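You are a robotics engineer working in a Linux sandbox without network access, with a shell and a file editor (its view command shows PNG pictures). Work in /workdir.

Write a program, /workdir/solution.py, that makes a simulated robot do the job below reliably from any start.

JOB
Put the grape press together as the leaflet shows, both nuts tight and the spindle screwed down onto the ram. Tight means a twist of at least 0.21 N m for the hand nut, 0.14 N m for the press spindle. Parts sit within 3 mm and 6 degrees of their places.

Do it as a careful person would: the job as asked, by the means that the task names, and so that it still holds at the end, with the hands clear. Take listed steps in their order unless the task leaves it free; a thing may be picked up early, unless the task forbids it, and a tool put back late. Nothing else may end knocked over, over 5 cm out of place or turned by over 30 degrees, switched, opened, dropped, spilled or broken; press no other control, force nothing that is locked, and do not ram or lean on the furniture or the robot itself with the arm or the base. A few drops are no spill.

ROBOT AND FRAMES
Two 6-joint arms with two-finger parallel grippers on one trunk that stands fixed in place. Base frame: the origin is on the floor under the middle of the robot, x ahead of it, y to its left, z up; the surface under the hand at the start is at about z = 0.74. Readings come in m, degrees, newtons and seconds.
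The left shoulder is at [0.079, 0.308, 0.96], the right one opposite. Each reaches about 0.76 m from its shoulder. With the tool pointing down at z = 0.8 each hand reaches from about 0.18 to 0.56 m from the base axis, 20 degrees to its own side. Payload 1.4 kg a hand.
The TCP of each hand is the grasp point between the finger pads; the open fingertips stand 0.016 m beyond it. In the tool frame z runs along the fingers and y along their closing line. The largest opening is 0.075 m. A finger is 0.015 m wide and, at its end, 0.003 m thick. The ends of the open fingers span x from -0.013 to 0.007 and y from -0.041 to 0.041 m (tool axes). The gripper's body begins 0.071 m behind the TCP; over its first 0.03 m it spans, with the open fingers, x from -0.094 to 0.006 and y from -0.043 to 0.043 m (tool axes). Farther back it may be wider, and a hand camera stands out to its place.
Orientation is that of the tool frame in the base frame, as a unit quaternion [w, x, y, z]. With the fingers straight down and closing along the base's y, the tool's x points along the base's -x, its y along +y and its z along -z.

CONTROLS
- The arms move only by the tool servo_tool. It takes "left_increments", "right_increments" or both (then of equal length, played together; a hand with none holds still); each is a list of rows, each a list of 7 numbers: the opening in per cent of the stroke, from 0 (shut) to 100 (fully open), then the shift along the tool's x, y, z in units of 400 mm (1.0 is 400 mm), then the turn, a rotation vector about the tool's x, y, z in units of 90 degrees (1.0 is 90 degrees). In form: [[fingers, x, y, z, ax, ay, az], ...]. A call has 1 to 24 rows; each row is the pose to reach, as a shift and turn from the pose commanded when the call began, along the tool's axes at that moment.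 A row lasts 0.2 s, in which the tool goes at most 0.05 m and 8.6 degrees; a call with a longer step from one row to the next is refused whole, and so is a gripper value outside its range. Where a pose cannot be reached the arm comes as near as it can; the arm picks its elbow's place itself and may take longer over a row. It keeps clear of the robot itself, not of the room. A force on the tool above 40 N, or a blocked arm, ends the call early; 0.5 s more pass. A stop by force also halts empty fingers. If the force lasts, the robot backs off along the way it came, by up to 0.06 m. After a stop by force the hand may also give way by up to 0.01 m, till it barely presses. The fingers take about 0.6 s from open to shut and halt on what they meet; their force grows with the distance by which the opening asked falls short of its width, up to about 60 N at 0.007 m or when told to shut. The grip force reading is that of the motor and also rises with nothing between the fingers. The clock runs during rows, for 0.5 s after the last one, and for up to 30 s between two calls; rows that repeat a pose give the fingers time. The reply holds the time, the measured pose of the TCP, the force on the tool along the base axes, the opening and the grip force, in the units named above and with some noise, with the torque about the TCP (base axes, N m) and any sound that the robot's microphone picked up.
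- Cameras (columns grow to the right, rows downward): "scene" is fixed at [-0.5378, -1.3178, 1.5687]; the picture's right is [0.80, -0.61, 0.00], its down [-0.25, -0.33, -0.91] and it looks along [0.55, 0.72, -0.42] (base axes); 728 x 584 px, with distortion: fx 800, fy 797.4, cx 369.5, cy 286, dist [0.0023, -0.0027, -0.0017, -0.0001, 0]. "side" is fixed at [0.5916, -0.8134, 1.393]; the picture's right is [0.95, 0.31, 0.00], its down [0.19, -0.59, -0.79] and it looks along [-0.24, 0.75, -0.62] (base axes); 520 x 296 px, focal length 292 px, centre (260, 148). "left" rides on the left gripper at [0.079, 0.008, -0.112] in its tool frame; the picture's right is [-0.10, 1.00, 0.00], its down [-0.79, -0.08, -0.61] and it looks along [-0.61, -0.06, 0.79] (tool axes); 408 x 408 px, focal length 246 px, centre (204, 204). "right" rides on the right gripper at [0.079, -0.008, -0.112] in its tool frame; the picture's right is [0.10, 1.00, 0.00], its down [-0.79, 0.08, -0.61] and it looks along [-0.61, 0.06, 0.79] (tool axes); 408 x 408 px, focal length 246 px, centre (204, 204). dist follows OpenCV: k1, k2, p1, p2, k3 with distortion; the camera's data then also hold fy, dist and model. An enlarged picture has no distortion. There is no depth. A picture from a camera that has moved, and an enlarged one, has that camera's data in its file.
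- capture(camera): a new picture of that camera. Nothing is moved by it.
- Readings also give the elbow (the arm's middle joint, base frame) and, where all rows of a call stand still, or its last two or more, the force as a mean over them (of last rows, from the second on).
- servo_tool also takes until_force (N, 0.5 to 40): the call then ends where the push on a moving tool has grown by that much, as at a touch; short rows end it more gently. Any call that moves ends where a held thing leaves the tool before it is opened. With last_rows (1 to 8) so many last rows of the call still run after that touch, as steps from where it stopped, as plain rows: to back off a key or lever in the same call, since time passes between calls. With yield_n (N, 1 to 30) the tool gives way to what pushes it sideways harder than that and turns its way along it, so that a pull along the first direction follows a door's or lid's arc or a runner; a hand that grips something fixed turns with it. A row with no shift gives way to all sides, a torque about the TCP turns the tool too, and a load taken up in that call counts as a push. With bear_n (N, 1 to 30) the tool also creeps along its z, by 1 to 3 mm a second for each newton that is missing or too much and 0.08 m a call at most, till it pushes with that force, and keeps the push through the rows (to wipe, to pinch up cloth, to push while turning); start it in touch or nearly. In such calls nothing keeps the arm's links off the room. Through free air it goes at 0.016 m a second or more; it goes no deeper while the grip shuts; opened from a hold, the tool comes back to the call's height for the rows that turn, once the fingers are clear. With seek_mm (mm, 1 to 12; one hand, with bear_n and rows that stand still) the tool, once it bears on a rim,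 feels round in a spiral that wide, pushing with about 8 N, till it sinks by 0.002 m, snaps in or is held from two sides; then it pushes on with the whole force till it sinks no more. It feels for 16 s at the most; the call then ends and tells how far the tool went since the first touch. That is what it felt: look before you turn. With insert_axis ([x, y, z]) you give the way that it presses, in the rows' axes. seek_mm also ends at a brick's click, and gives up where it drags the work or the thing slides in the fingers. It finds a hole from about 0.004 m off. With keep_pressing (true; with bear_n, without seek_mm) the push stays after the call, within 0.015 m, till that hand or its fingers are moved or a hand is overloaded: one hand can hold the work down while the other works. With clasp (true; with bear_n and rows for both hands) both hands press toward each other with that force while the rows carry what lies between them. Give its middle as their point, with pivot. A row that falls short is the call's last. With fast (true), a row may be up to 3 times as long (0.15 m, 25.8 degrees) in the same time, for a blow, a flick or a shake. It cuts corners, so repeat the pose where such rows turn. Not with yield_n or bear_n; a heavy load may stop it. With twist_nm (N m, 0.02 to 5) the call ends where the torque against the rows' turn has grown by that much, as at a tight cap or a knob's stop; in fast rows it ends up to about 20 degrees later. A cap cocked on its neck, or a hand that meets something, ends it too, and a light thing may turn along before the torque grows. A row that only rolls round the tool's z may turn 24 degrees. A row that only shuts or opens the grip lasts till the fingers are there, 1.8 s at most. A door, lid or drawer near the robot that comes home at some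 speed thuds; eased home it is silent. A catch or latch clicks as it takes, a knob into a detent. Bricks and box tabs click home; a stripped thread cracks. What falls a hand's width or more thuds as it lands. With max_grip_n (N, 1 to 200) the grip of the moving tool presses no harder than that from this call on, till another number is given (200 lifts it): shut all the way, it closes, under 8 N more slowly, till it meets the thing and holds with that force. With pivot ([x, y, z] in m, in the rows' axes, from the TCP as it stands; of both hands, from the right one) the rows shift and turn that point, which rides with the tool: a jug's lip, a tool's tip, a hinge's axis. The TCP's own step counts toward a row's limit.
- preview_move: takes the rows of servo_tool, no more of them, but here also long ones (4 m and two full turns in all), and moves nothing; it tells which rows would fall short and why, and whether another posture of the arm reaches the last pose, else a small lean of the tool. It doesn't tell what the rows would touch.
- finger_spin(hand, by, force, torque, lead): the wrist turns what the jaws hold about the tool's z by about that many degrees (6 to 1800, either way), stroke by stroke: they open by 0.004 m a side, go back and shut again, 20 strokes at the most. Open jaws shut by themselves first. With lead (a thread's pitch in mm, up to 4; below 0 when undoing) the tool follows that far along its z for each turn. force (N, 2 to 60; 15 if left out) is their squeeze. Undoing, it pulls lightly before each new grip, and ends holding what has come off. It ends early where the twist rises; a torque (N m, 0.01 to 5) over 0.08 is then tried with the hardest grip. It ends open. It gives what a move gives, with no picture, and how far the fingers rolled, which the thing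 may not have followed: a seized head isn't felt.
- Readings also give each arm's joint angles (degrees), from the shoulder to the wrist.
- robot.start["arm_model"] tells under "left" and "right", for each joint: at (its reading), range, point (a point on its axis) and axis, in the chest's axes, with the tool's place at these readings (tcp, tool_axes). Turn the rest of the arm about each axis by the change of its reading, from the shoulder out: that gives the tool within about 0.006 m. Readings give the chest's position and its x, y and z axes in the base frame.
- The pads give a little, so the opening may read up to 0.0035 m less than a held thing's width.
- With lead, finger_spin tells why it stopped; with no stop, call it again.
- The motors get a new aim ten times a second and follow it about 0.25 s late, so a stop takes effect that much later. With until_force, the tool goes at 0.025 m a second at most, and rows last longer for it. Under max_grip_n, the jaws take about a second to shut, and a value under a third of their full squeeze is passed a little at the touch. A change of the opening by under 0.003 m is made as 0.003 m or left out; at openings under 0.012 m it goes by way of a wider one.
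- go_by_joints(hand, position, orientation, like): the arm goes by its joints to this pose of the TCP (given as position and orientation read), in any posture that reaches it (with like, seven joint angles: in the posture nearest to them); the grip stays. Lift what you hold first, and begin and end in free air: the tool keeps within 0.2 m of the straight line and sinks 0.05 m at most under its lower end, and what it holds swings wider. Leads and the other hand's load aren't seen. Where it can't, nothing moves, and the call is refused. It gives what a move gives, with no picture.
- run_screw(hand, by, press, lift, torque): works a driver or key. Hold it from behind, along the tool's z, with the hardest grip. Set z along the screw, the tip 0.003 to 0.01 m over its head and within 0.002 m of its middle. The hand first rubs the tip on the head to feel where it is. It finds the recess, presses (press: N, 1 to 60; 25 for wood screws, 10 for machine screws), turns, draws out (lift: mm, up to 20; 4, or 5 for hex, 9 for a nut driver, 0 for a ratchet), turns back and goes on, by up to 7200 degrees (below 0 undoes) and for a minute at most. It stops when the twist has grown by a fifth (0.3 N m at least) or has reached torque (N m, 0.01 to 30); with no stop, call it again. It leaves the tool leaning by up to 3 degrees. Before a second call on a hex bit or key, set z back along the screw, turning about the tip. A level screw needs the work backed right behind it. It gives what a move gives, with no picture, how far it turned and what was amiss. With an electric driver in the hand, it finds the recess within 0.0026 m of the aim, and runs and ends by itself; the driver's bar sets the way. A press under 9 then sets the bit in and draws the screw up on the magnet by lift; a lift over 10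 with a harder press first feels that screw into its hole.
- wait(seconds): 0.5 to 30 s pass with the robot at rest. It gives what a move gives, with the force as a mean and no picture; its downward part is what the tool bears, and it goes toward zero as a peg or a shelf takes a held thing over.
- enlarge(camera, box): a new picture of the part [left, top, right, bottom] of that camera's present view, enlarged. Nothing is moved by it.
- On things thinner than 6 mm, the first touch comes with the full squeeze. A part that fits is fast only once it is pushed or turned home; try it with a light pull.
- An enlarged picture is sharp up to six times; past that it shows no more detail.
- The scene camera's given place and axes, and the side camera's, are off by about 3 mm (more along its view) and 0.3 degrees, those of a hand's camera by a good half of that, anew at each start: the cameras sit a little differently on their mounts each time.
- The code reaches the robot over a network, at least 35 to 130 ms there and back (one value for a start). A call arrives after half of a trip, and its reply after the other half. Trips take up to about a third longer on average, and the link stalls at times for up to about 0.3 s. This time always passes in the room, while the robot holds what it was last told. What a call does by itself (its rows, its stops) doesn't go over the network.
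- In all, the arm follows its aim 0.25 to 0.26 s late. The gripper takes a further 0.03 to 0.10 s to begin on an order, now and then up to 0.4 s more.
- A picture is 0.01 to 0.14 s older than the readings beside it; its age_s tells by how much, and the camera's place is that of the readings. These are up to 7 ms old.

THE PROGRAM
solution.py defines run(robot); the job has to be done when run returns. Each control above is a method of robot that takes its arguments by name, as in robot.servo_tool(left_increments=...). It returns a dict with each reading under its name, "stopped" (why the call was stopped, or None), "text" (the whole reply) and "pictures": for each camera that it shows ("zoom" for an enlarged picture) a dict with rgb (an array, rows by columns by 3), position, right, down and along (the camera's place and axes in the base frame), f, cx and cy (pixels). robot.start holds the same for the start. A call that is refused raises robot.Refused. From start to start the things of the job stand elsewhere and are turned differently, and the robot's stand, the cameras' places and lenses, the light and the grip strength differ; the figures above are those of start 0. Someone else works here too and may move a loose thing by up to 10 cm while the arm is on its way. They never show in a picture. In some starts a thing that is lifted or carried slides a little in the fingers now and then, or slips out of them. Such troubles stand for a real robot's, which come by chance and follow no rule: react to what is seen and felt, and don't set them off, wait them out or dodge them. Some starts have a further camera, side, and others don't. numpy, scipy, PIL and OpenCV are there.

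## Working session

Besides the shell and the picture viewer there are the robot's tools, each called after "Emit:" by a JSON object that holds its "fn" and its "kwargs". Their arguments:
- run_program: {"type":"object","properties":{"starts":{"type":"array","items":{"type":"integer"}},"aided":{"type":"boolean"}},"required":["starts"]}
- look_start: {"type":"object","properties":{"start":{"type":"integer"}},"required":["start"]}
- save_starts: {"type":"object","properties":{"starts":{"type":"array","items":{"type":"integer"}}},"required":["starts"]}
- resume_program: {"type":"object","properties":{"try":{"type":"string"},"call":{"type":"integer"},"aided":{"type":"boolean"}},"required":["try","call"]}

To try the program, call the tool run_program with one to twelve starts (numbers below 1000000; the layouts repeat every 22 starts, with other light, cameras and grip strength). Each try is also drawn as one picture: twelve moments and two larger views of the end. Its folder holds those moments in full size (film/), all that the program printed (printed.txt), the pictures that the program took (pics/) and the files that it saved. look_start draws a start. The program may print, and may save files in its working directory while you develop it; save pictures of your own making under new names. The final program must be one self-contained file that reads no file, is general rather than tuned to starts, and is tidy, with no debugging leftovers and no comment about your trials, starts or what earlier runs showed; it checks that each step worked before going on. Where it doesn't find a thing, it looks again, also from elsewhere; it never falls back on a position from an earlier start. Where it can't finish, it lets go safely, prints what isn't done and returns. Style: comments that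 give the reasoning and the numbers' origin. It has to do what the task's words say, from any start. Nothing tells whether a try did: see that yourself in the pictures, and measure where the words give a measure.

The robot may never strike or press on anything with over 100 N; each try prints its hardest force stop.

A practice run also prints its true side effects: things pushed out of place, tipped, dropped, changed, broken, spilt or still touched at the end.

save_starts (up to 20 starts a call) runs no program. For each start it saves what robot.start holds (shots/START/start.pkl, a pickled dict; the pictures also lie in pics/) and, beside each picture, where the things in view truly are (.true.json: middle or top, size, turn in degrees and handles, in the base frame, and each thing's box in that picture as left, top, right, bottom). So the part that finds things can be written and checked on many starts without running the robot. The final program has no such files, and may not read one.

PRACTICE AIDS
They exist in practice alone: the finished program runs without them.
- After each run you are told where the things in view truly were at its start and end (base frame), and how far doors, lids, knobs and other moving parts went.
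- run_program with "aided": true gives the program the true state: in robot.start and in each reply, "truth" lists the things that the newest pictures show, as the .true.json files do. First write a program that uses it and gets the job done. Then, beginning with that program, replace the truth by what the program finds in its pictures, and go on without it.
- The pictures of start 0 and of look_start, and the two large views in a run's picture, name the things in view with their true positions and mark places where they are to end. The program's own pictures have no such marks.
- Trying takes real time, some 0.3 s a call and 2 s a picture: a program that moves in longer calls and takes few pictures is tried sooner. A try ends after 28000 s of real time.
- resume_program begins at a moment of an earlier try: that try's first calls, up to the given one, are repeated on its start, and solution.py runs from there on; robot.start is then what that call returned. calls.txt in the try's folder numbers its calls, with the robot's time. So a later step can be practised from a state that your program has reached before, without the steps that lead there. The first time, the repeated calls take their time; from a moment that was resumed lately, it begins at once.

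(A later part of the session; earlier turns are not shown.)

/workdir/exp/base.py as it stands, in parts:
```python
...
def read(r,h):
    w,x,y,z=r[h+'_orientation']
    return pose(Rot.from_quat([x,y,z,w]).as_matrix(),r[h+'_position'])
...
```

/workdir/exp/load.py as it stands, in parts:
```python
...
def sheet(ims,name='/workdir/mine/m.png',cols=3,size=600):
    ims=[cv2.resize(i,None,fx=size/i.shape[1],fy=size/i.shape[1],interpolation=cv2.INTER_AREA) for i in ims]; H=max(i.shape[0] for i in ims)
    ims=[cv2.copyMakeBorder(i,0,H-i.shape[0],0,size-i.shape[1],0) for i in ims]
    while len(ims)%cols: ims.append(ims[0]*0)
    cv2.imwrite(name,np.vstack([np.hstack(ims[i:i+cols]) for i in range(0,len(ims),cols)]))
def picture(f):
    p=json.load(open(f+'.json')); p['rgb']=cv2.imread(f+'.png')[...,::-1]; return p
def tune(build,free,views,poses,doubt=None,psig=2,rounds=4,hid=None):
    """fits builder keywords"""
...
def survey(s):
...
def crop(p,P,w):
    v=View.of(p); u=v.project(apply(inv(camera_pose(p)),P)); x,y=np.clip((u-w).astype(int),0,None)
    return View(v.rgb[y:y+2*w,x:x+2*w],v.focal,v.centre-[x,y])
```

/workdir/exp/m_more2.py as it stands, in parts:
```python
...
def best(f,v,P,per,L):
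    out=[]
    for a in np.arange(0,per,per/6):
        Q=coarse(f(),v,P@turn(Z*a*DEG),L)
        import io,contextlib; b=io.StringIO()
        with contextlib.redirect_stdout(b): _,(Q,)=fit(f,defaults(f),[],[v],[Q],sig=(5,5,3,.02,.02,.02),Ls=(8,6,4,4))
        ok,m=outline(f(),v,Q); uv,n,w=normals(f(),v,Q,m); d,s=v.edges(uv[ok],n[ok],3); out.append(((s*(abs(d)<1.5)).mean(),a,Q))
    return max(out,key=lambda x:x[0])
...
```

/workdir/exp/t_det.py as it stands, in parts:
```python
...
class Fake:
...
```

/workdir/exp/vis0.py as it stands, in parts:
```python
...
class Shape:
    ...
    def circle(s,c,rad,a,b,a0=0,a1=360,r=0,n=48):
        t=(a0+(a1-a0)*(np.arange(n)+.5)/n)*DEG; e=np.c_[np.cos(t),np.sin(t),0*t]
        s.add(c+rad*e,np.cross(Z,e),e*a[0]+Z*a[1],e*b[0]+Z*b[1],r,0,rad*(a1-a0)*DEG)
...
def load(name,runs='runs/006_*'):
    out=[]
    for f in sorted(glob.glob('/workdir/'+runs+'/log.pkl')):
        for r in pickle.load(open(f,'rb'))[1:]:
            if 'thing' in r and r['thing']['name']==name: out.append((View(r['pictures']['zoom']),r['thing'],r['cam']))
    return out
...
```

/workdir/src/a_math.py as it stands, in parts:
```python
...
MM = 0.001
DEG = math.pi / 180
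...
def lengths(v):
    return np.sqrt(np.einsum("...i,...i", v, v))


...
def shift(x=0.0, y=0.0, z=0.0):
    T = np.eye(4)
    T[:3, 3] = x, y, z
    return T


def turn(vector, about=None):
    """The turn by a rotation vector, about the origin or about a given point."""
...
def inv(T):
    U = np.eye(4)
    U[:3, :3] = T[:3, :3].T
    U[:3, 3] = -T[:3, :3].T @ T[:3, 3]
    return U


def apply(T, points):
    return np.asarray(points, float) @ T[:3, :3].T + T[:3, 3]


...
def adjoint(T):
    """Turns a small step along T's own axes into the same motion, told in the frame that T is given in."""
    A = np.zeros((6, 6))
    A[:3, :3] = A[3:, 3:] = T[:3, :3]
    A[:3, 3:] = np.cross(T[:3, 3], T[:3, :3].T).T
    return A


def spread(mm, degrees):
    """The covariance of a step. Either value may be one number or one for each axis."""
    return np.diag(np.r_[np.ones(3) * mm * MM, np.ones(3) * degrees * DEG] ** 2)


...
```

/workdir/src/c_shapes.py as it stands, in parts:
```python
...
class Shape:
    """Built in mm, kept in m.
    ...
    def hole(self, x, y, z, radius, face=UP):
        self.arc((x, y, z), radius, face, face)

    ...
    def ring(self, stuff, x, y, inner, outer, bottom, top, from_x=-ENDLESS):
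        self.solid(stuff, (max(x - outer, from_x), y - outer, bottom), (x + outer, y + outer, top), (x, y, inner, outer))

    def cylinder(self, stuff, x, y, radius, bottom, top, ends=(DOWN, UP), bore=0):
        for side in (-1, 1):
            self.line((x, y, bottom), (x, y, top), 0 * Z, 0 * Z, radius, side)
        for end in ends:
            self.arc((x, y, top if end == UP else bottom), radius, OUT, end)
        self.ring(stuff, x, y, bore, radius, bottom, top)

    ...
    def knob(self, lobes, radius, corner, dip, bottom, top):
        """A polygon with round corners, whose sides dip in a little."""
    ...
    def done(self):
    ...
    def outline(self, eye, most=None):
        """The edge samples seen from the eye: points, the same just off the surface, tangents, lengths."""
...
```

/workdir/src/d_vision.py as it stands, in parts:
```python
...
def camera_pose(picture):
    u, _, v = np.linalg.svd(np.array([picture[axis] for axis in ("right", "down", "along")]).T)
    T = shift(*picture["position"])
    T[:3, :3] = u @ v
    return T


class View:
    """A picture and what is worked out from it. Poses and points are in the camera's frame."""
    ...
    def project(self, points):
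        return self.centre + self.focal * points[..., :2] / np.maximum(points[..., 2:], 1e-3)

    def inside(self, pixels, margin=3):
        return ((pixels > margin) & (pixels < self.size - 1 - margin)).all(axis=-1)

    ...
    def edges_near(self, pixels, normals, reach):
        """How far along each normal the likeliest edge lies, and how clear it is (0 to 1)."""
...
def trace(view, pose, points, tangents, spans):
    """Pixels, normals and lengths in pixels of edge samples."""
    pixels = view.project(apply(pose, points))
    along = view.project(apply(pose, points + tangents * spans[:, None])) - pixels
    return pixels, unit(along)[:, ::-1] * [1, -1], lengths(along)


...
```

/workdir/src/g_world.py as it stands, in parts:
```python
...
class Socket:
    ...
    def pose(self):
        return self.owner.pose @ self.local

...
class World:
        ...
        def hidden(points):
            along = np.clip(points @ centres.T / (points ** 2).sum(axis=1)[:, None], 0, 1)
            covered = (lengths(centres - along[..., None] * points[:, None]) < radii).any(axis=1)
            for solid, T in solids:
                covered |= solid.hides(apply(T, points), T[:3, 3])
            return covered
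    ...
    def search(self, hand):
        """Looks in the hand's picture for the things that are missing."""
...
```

```bash
cd /workdir && cat >> exp/load.py <<'E'
def status(fit,k=1):
    v=fit.view; im=cv2.resize(v.rgb.astype('u1')[...,::-1],None,fx=k,fy=k,interpolation=cv2.INTER_CUBIC)
    p,l,t,s=fit.shape.outline(inv(fit.pose)[:3,3]); ok=v.inside(v.project(apply(fit.pose,p)))
    if fit.hidden: ok&=~fit.hidden(l)
    if ok.sum()<2: return im
    px,nr,_=trace(v,fit.pose,p[ok],t[ok],s[ok]); off,cl=v.edges_near(px,nr,2)
    for u,o,c in zip((px+.5)*k-.5,off,cl): cv2.circle(im,tuple((u*16).round().astype(int)),20,(0,255,0) if c>.25 and abs(o)<1.3 else (255,128,0) if c>.25 else (0,0,255),-1,cv2.LINE_AA,4)
    cv2.putText(im,'sh%.2f su%.2f c%.2f g%.3f'%(fit.share,fit.support,fit.colour,v.grain),(3,14),0,.5,(0,255,255),1); return im
E
cat > exp/t_z.py <<'E'
import sys; sys.argv=sys.argv[:1]
exec(open('/workdir/exp/t_det.py').read().split("if __name__")[0])
ims=[]
for s,i,kinds in((0,0,(RAM,DISH,SPINDLE,NUT)),(3,11,(SPINDLE,NUT)),(9,9,(NUT,)),(3,5,(DISH,))):
    st,o,T=survey(s); R=Fake(); R.start=st; R.n=0; w=World(R); R.v=o[i]; hand=w.hands[o[i]['side']=='right']; cam=w.cameras[hand]; cam.parent.arm.opening=.01
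    for k in kinds:
        KINDS=[k]; w.search(hand); ims.append(status(LAST))
sheet(ims,cols=4,size=408)
E
python3 exp/t_z.py >/dev/null
```

```text
Traceback (most recent call last):
  File "/workdir/exp/t_z.py", line 5, in <module>
    st,o,T=survey(s); R=Fake(); R.start=st; R.n=0; w=World(R); R.v=o[i]; hand=w.hands[o[i]['side']=='right']; cam=w.cameras[hand]; cam.parent.arm.opening=.01
                                                     ~~~~~^^^
  File "<string>", line 1158, in __init__
  File "<string>", line 1169, in one
IndexError: list index out of range
```

View /workdir/mine/m.png

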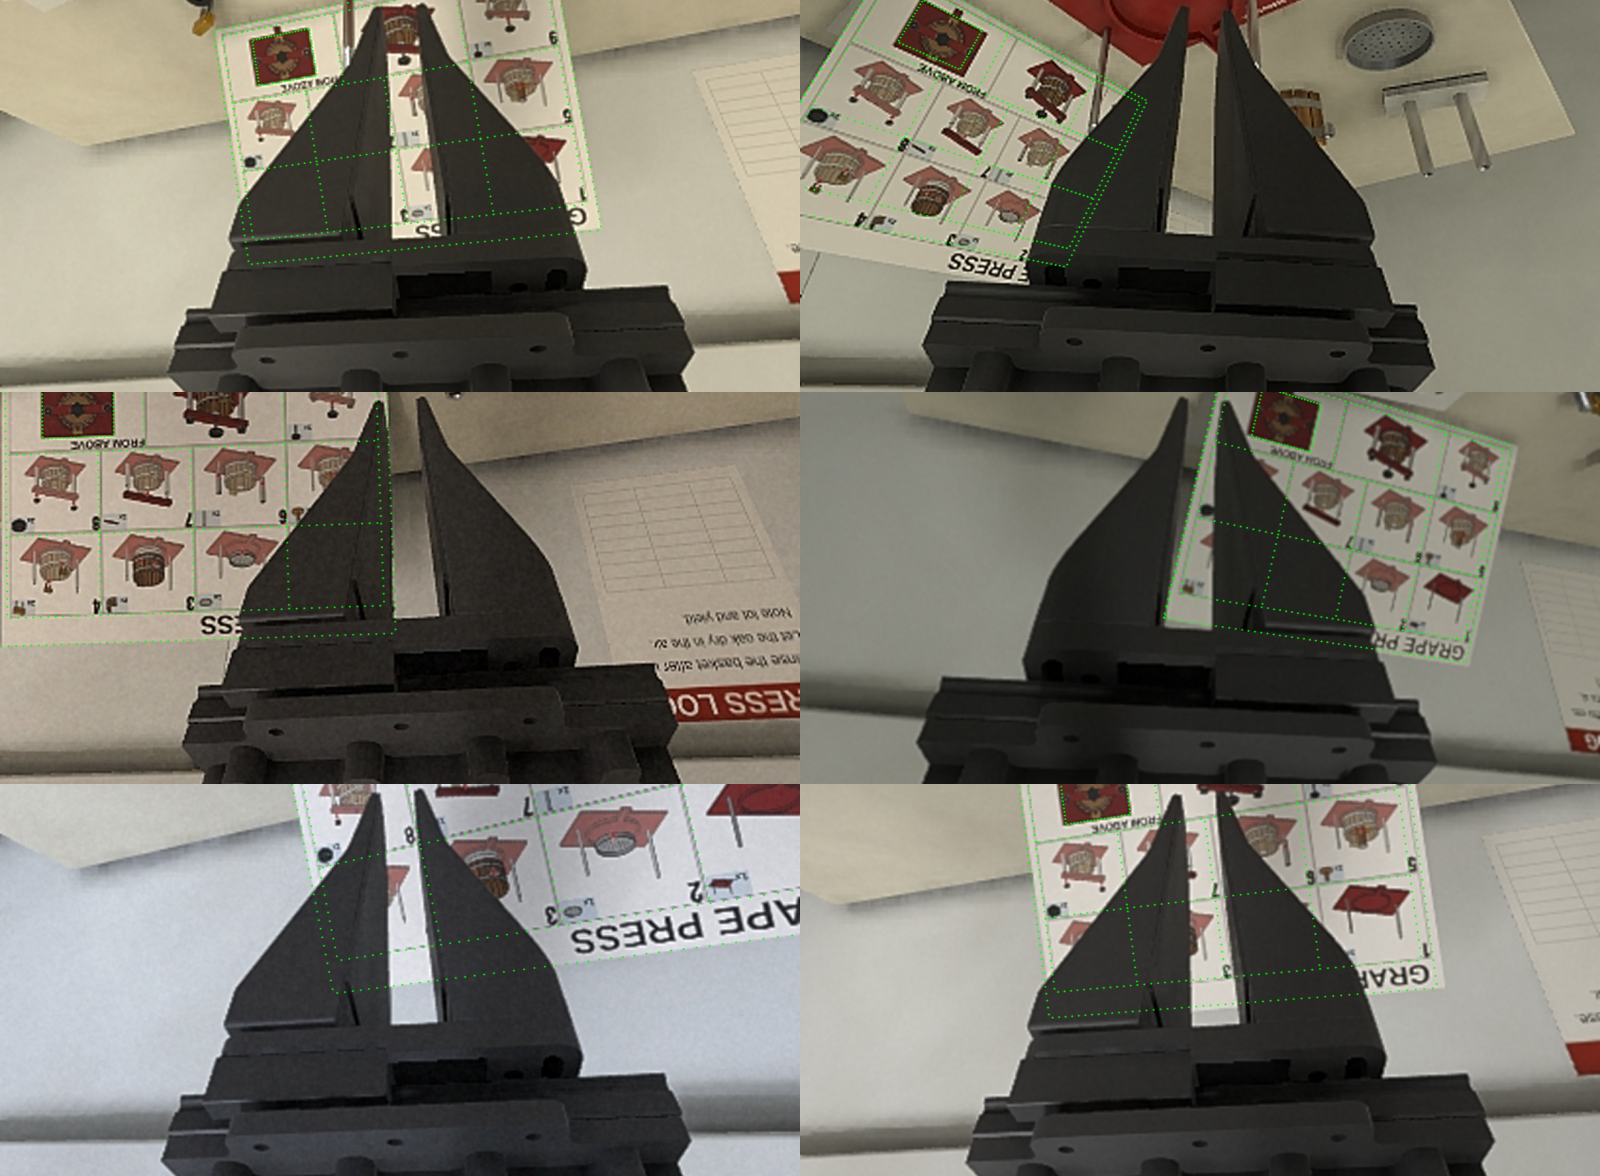

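```bash
cd /workdir && sed -i 's/^ims=\[\]/ims=[]; K0=KINDS/; s/    st,o,T=survey(s); R=Fake()/    KINDS=K0; st,o,T=survey(s); R=Fake()/' exp/t_z.py && python3 exp/t_z.py >/dev/null && echo ok
```

```text
ok
```

View /workdir/mine/m.png

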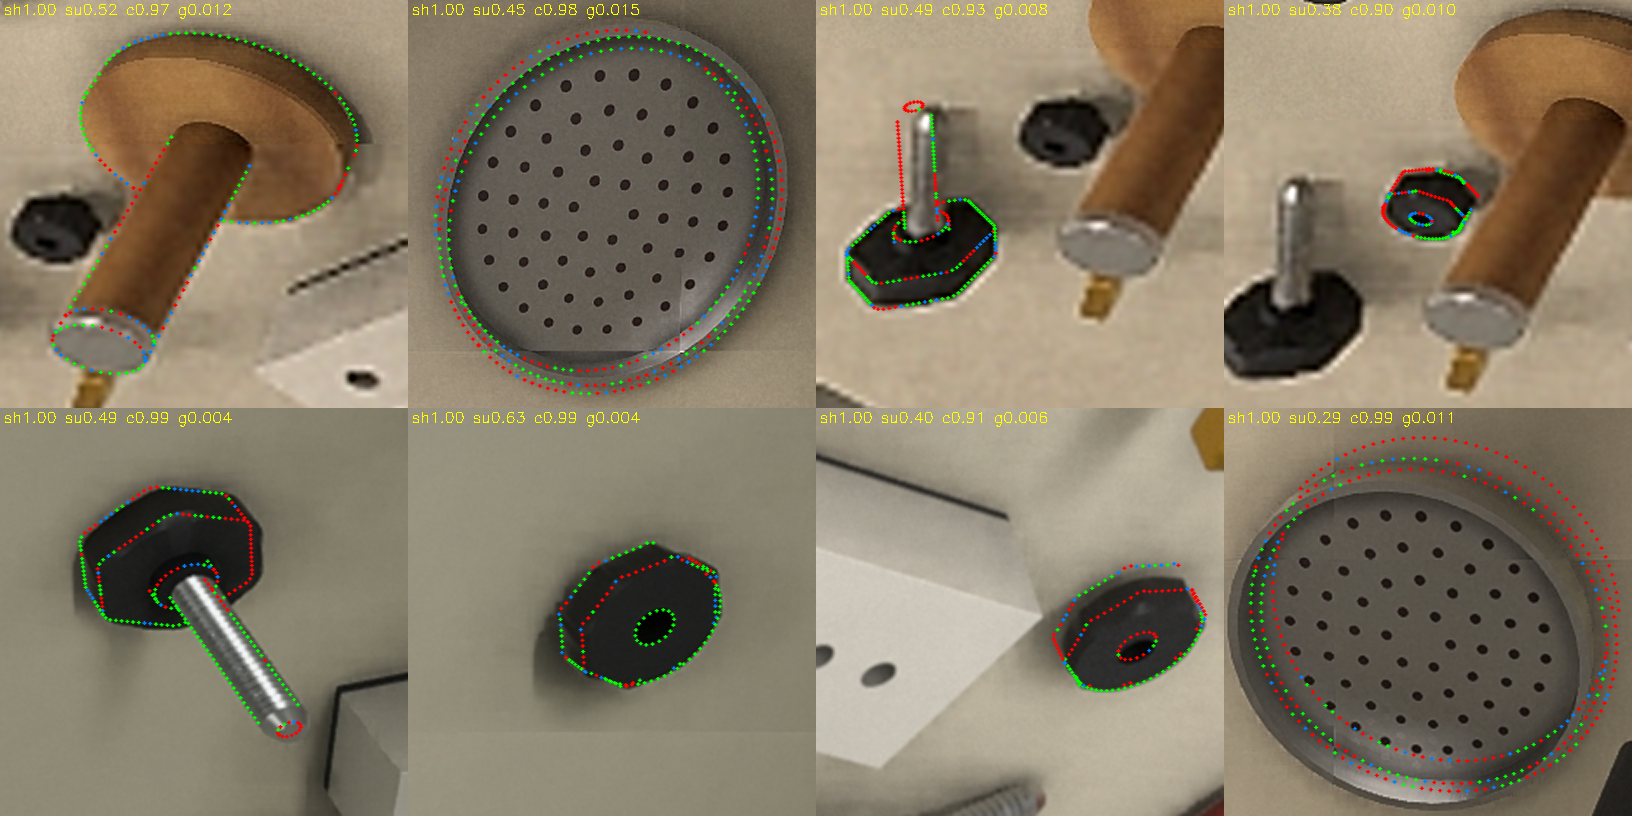

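```bash
cd /workdir && python3 - <<'E'
import json,glob,collections
S=collections.defaultdict(lambda:collections.defaultdict(set))
for f in glob.glob('shots/*/pics/*.true.json'):
    s=int(f.split('/')[1])
    for t in json.load(open(f))['things']: S[t['name']][tuple(t['size'])].add(s)
for n,d in S.items(): print(n,{k:(len(v) if len(v)>6 else sorted(v)) for k,v in d.items()})
E
cat > exp/t_z2.py <<'E'
exec(open('/workdir/exp/load.py').read())
ims=[]
for name,wd in(('hand nut',.03),('press spindle',.055),('press ram',.075)):
  for s in(0,2,3,6,9,15):
    st,o,T=survey(s); best=None
    for t in T:
      if t['name']!=name: continue
      for v in o:
        p=v['big']; V=View.of(p); c=apply(inv(camera_pose(p)),t['centre']); u=V.project(c); w=wd*V.focal/c[2]
        if c[2]>.1 and u.min()>w and u[0]<1224-w and u[1]<640-w*.5 and (best is None or c[2]<best[0]): best=c[2],p,t['centre'],int(w)
    ims.append(cv2.resize(crop(*best[1:]).rgb.astype('u1')[...,::-1],(270,270)) if best else np.zeros((270,270,3),'u1'))
sheet([(255*(i/255)**.7).astype('u1') for i in ims],cols=6,size=270)
E
python3 exp/t_z2.py && echo ok
```

```text
press pan {(0.244, 0.208, 0.17): 40}
strainer dish {(0.11, 0.11, 0.017): 40}
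basket half {(0.063, 0.17, 0.085): 40}
brass staple {(0.032, 0.012, 0.038): 40}
spacer tube {(0.019, 0.019, 0.113): 40}
press ram {(0.098, 0.098, 0.1): 40}
crossbar {(0.236, 0.03, 0.022): 40}
hand nut {(0.032, 0.032, 0.018): 40}
press spindle {(0.05, 0.05, 0.082): 40}
spacer holder {(0.06, 0.14, 0.051): 39}
press parts holder {(0.21, 0.055, 0.04): 33}
press leaflet {(0.42, 0.193, 0.265): [12, 15, 32, 37, 39]}
ok
```

View /workdir/mine/m.png

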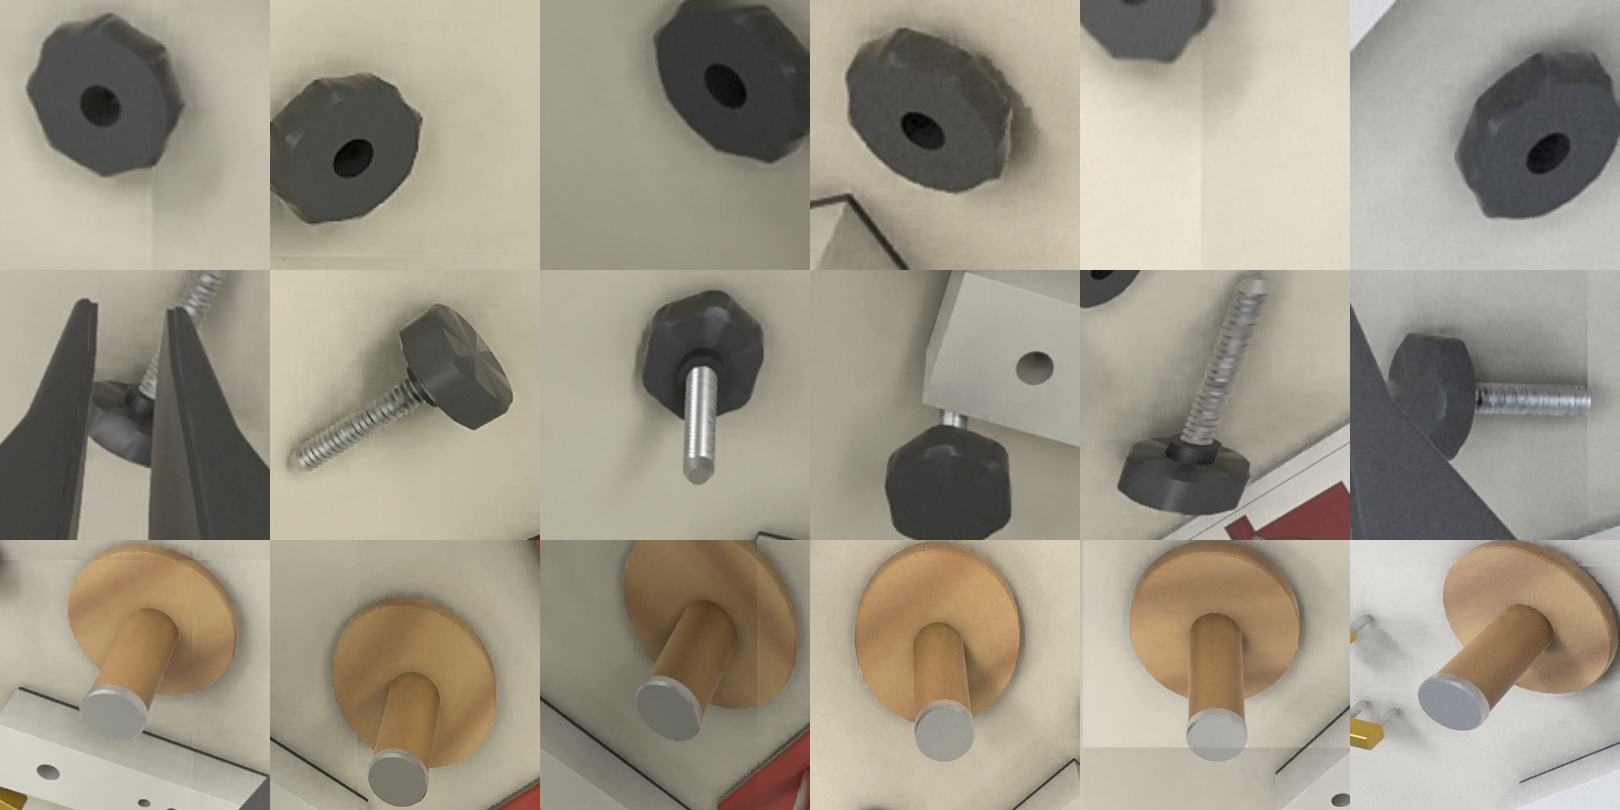

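```bash
cd /workdir && cat > exp/t_z3.py <<'E'
exec(open('/workdir/exp/load.py').read())
def views(name,wd,n=1):
  out=[]
  for s in(0,2,3,6,9,15):
    st,o,T=survey(s); c_=[]
    for t in T:
      if t['name']!=name: continue
      for v in o:
        p=v['big']; V=View.of(p); c=apply(inv(camera_pose(p)),t['centre']); u=V.project(c); w=wd*V.focal/c[2]
        if c[2]>.1 and u.min()>w*.7 and u[0]<1224-w*.7 and (u[1]<560-w*.5 or (u[1]<816-w and abs(u[0]-612)>230+w*.6)): c_.append((c[2],p,t,int(w*1.2)))
    for _,p,t,w in sorted(c_,key=lambda x:x[0])[:n]: out.append((crop(p,t['centre'],w),camera_pose(p),t))
  return out
def start(v,C,t,shape,rolls=(0,),yaws=(0,)):
    R=turn(Z*t['yaw']*DEG) if len(yaws)==1 else np.eye(4); best=None
    for y in yaws if 10<t['tilt']<170 else (0,):
      for r in rolls:
        P=turn(Z*y*DEG)@turn(Y*t['tilt']*DEG)@turn(Z*r*DEG); P=shift(*(t['centre']-apply(P,shape.middle)))@P; g=inv(C)@P
        D=adjoint(shift(*shape.middle)); f=Fit(v,shape,g,D@(spread(8,2.5)+spread(0,Z*10))@D.T)
        if best is None or f.merit>best.merit: best=f
    return best
def sp(n=7,R=25,corner=5.5,dip=.1,z0=67.8,z1=81.2,rn=9.2,zn=60.5,rs=5.5):
    s = Shape(2); s.knob(int(n),R,corner,dip,z0,z1); s.ring(BLACK, 0, 0, 0, 20, 66.5, SPINDLE_LENGTH - 0.5)
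    s.cylinder(BLACK, 0, 0, rn, zn, 66.5, ends=(DOWN,)); s.cylinder(STEEL, 0, 0, rs, 5, 60.5, ends=()); s.arc(0 * Z, 3, (1, -1), DOWN); s.ring(STEEL, 0, 0, 0, 3, 0, 5)
    return s.done()
if __name__=='__main__':
  V=views('press spindle',.05); ims=[]
  for n in(6,7,8):
    sh=sp(n); F=[]
    for v,C,t in V:
        f=start(v,C,t,sh,rolls=(0,),yaws=range(0,360,15)); y=math.atan2(*(C@f.pose)[[1,0],2])/DEG
        F.append(start(v,C,t,sh,rolls=np.arange(0,360/n,9),yaws=(y-4,y,y+4)))
    print(n,np.array([f.support for f in F])); ims+=[cv2.resize(status(f,2),(320,320)) for f in F]
  sheet(ims,cols=len(V),size=300)
E
python3 exp/t_z3.py
```

```text
6 [0.89 0.79 0.81 0.71 0.8  0.41]
7 [0.87 0.78 0.61 0.55 0.82 0.55]
8 [0.88 0.83 0.61 0.58 0.84 0.52]
```

View /workdir/mine/m.png

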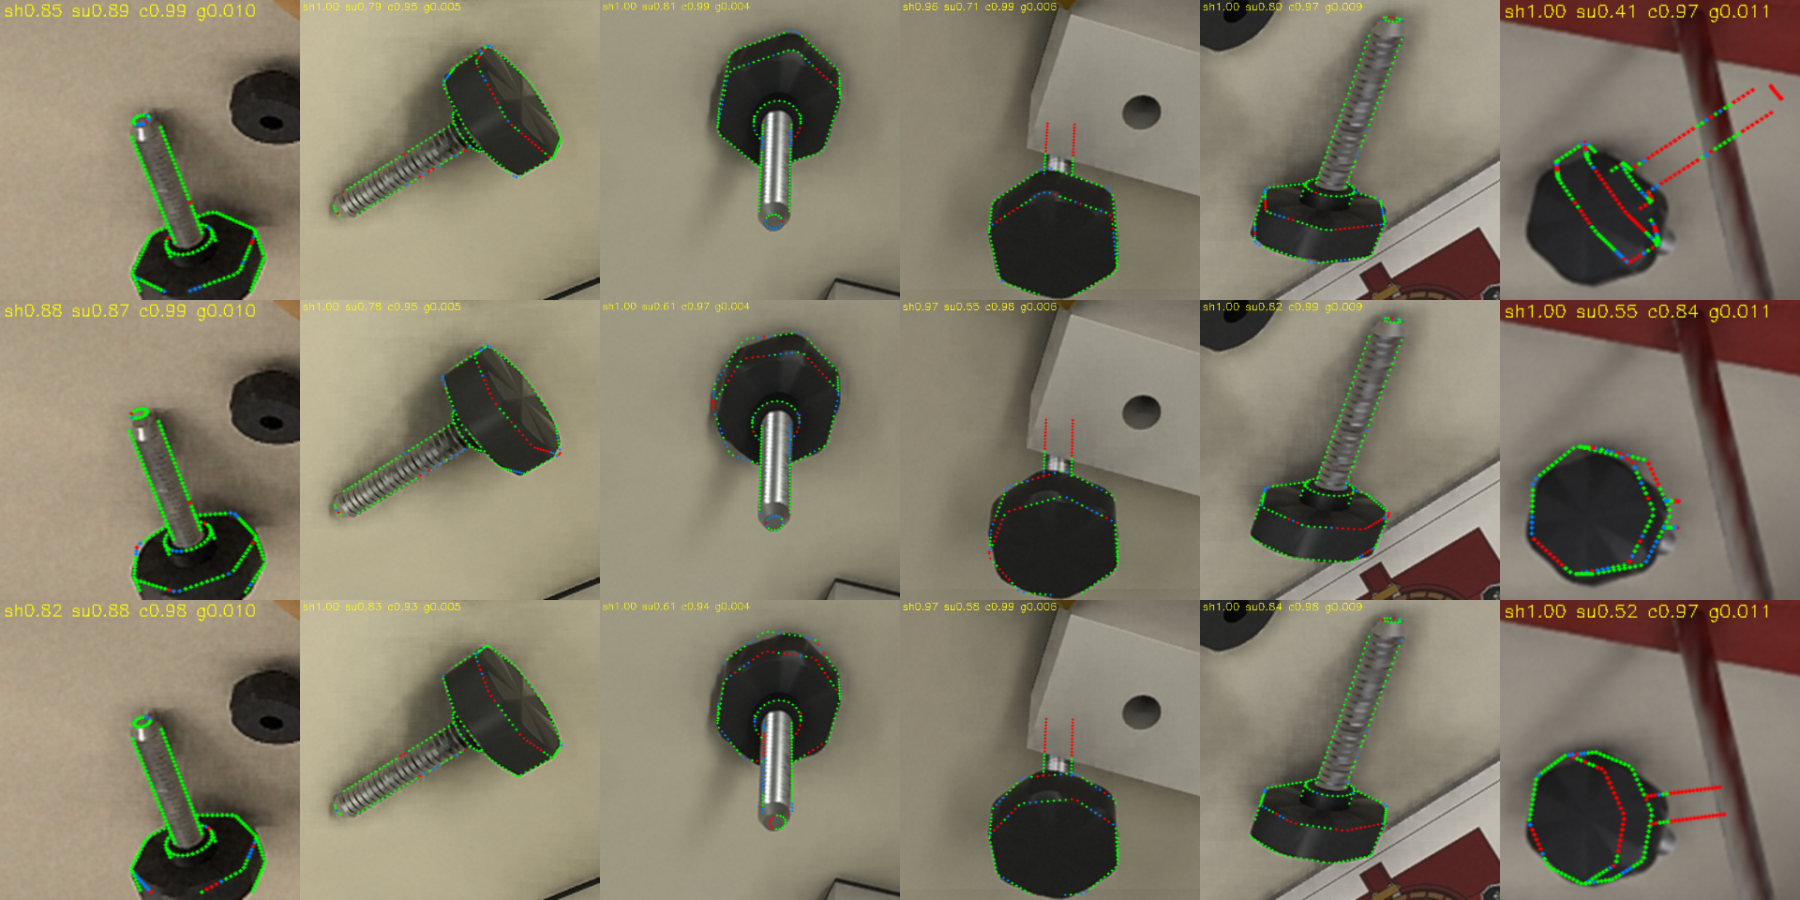

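```bash
cd /workdir && cat > exp/t_z4.py <<'E'
exec(open('/workdir/exp/t_z3.py').read().split("if __name__")[0])
def ram(R=49,z0=1,z1=15,zt=16,rt=48,rs=14.3,zc=94,rc=15,ct=14):
    s = Shape(3)
    s.cylinder(WARM, 0, 0, R, z0, z1, ends=(DOWN,)); s.arc(Z*zt,rt,OUT,UP)
    s.ring(WARM, 0, 0, 0, 47.5, 0, 16); s.cylinder(WARM, 0, 0, rs, 16, zc, ends=(DOWN,)); s.cylinder(STEEL, 0, 0, rc, zc, 99,ends=(DOWN,UP))
    return s.done()
def dish(R=55,r=52,h=17,f=3,z0=0):
    s = Shape(3); s.cylinder(STEEL, 0, 0, R, z0, h, bore=r); s.arc(Z * h, r, IN, UP); s.arc(Z * f, r, IN, IN); s.ring(STEEL, 0, 0, 0, r, 0, f - 0.5)
    return s.done()
def nut(R=16,corner=3.8,dip=.3,z0=4.5,z1=15.2,rt=14.3,rh=4.3):
    s = Shape(1.5); s.knob(8, R,corner,dip,z0,z1); s.ring(BLACK, 0, 0, 0, 14, 15, NUT_HEIGHT - 0.2); s.arc(Z * NUT_HEIGHT, rt, OUT, UP, bevel=0.1)
    s.cylinder(BLACK, 0, 0, 8.4, 0, z0, ends=(DOWN,)); s.hole(0, 0, NUT_HEIGHT, rh); s.hole(0, 0, 0, 4.3, DOWN)
    return s.done()
ims=[]
for name,wd,b,free,rolls in(('press ram',.07,ram,'R z0 zt rt rs zc rc',(0,)),('strainer dish',.06,dish,'r f z0',(0,)),('hand nut',.022,nut,'corner dip z0 z1 rt rh',range(0,45,9))):
    V=views(name,wd); sh=b(); F=[start(v,C,t,sh,rolls) for v,C,t in V]; print(name,np.array([f.support for f in F]))
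    sh,P=tune(b,free.split(),[v[0] for v in V],[f.pose for f in F],doubt=spread(2,1)+spread(0,Z*10),psig=1)
    ims+=[cv2.resize(status(Fit(v[0],sh,p,spread(.3,.3)),2),(320,320)) for v,p in zip(V,P)]; ims+=[ims[0]*0]*(6-len(V))
sheet(ims,cols=6,size=300)
E
python3 exp/t_z4.py
```

```text
press ram [0.76 0.64 0.81 0.8  0.24 0.74]
R=48.27(0.16) z0=0.93(0.40) zt=15.16(0.31) rt=48.11(0.11) rs=14.61(0.05) zc=94.33(0.14) rc=15.50(0.06) support [0.9  0.64 0.91 0.9  0.24 0.89]
strainer dish [0.56 0.59 0.53 0.47 0.56]
r=52.74(0.04) f=3.68(0.13) z0=-1.58(0.20) support [0.58 0.65 0.57 0.53 0.57]
hand nut [0.78 0.12 0.86 0.79 0.38 0.8 ]
corner=3.79(0.96) dip=0.32(0.10) z0=5.58(0.34) z1=16.56(0.22) rt=14.31(0.10) rh=4.24(0.08) support [0.77 0.11 0.88 0.9  0.42 0.83]
```

View /workdir/mine/m.png

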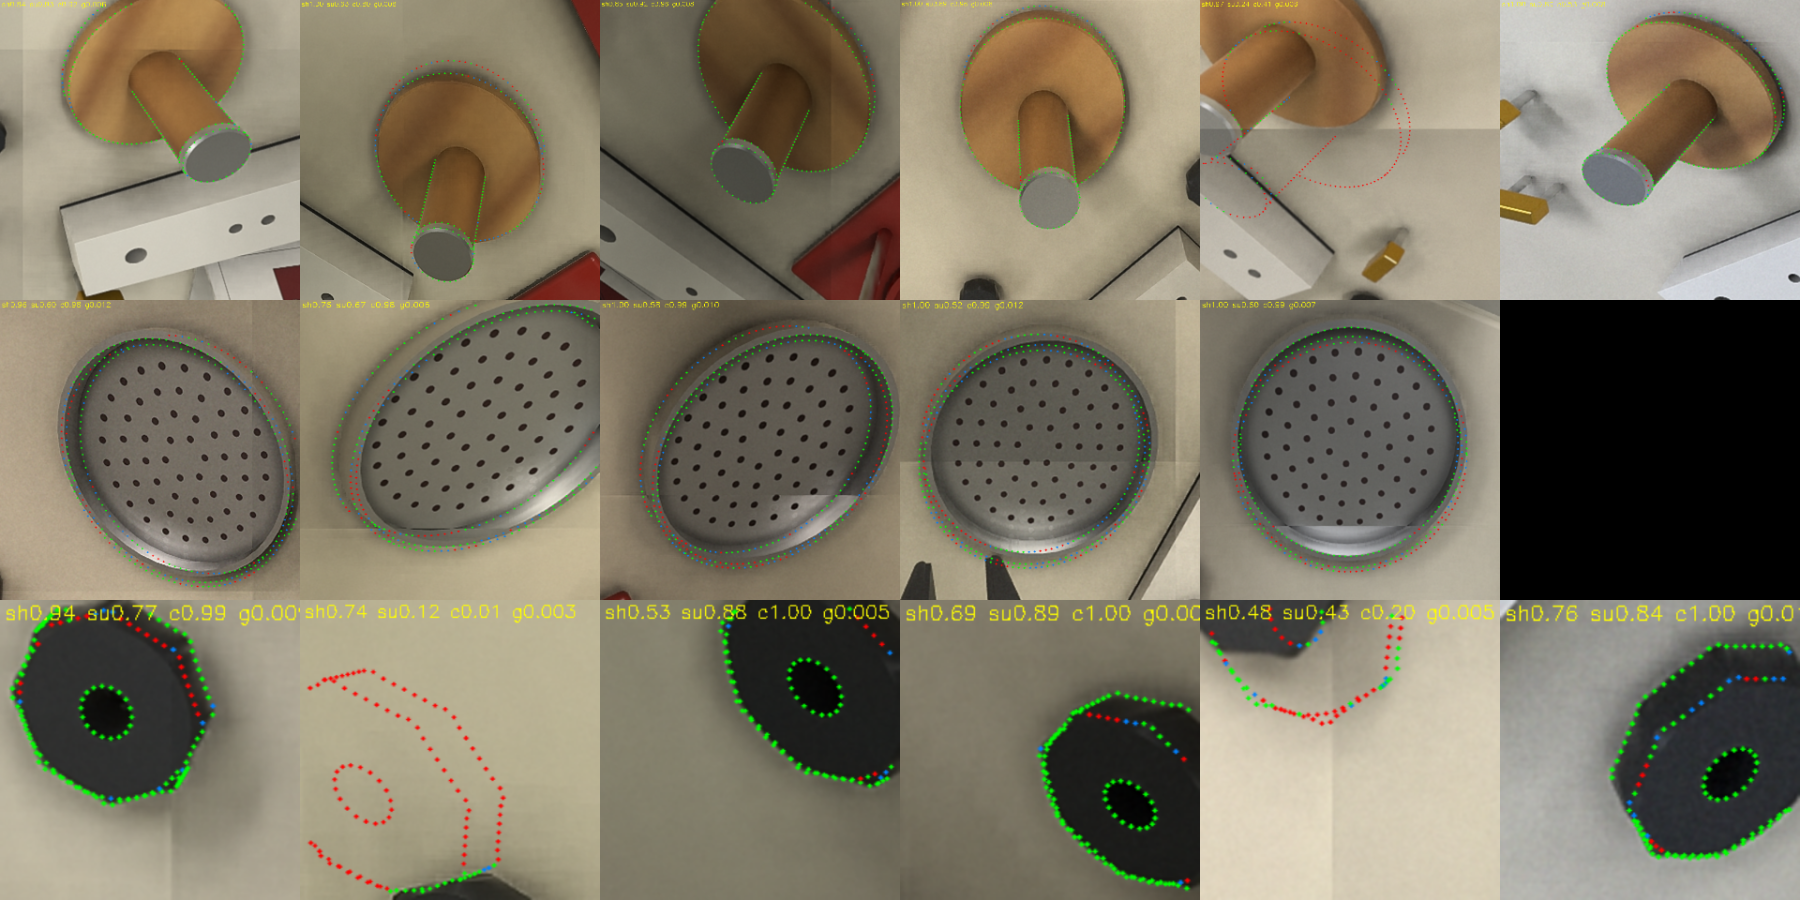

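```bash
cd /workdir && cat > exp/t_z5.py <<'E'
exec(open('/workdir/exp/load.py').read())
p=picture('/workdir/runs/004_start0/pics/009_zoom'); v=View.of(p); C=camera_pose(p); sh=DISH.shape
best=max((Fit(v,sh,inv(C)@shift(.306+dx,.262+dy,TABLE),spread(3,2)) for dx in np.arange(-2,3)*.005 for dy in np.arange(-2,3)*.005),key=lambda f:f.support); print(best.support,(C@best.pose)[:3,3])
def dots(v,radius):
    grey=cv2.GaussianBlur(v.tones.mean(axis=2),(0,0),0.5*radius); n=math.ceil(2.2*radius)
    ring=cv2.circle(np.zeros((2*n+1,2*n+1),np.uint8),(n,n),n,1); deep=cv2.erode(grey,ring)-grey
    y,x=np.nonzero(((deep>.06)&(grey==cv2.erode(grey,None)))[1:-1,1:-1]); y+=1;x+=1
    f=lambda a,b,c:(a-c)/(2*(a+c-2*b)+1e-9)
    return np.c_[x+f(grey[y,x-1],grey[y,x],grey[y,x+1]),y+f(grey[y-1,x],grey[y,x],grey[y+1,x])],deep[y,x]
sc=v.focal/best.pose[2,3]; print(sc); d,dp=dots(v,1.8*MM*sc); T=inv(best.pose); rays=np.c_[(d-v.centre)/v.focal,np.ones(len(d))]@T[:3,:3].T; P=(T[:3,3]+rays*((.003-T[2,3])/rays[:,2])[:,None])/MM
ok=lengths(P[:,:2])<50; P=P[ok]; print(len(P),len(d),P.mean(0),dp[ok].min(),dp[~ok].max(initial=0)); r=lengths(P[:,:2]-P[:,:2].mean(0)); print(np.sort(r).round(1)); print(C[:3,3],T[:3,3])
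E
python3 exp/t_z5.py
```

```text
0.6416346121169872 [0.31 0.27 0.74]
1647.6221302648808
60 67 [-3.81 -3.02  3.  ] 0.4921503 0.095882416
[ 9.6  9.7  9.8  9.8  9.9  9.9 19.5 19.5 19.5 19.5 19.6 19.6 19.6 19.6 19.6 19.6 19.6 19.7 29.2 29.2 29.2 29.2 29.2 29.3 29.4 29.4 29.4 29.4 29.4 29.4 29.4 29.4 29.4
 29.4 29.5 29.5 38.8 38.8 38.8 38.8 38.9 39.  39.  39.  39.  39.1 39.1 39.2 39.2 39.3 39.3 39.3 39.3 39.3 39.4 39.4 39.4 39.4 39.4 39.5]
[0.3  0.28 0.96] [-0.    0.01  0.22]
```

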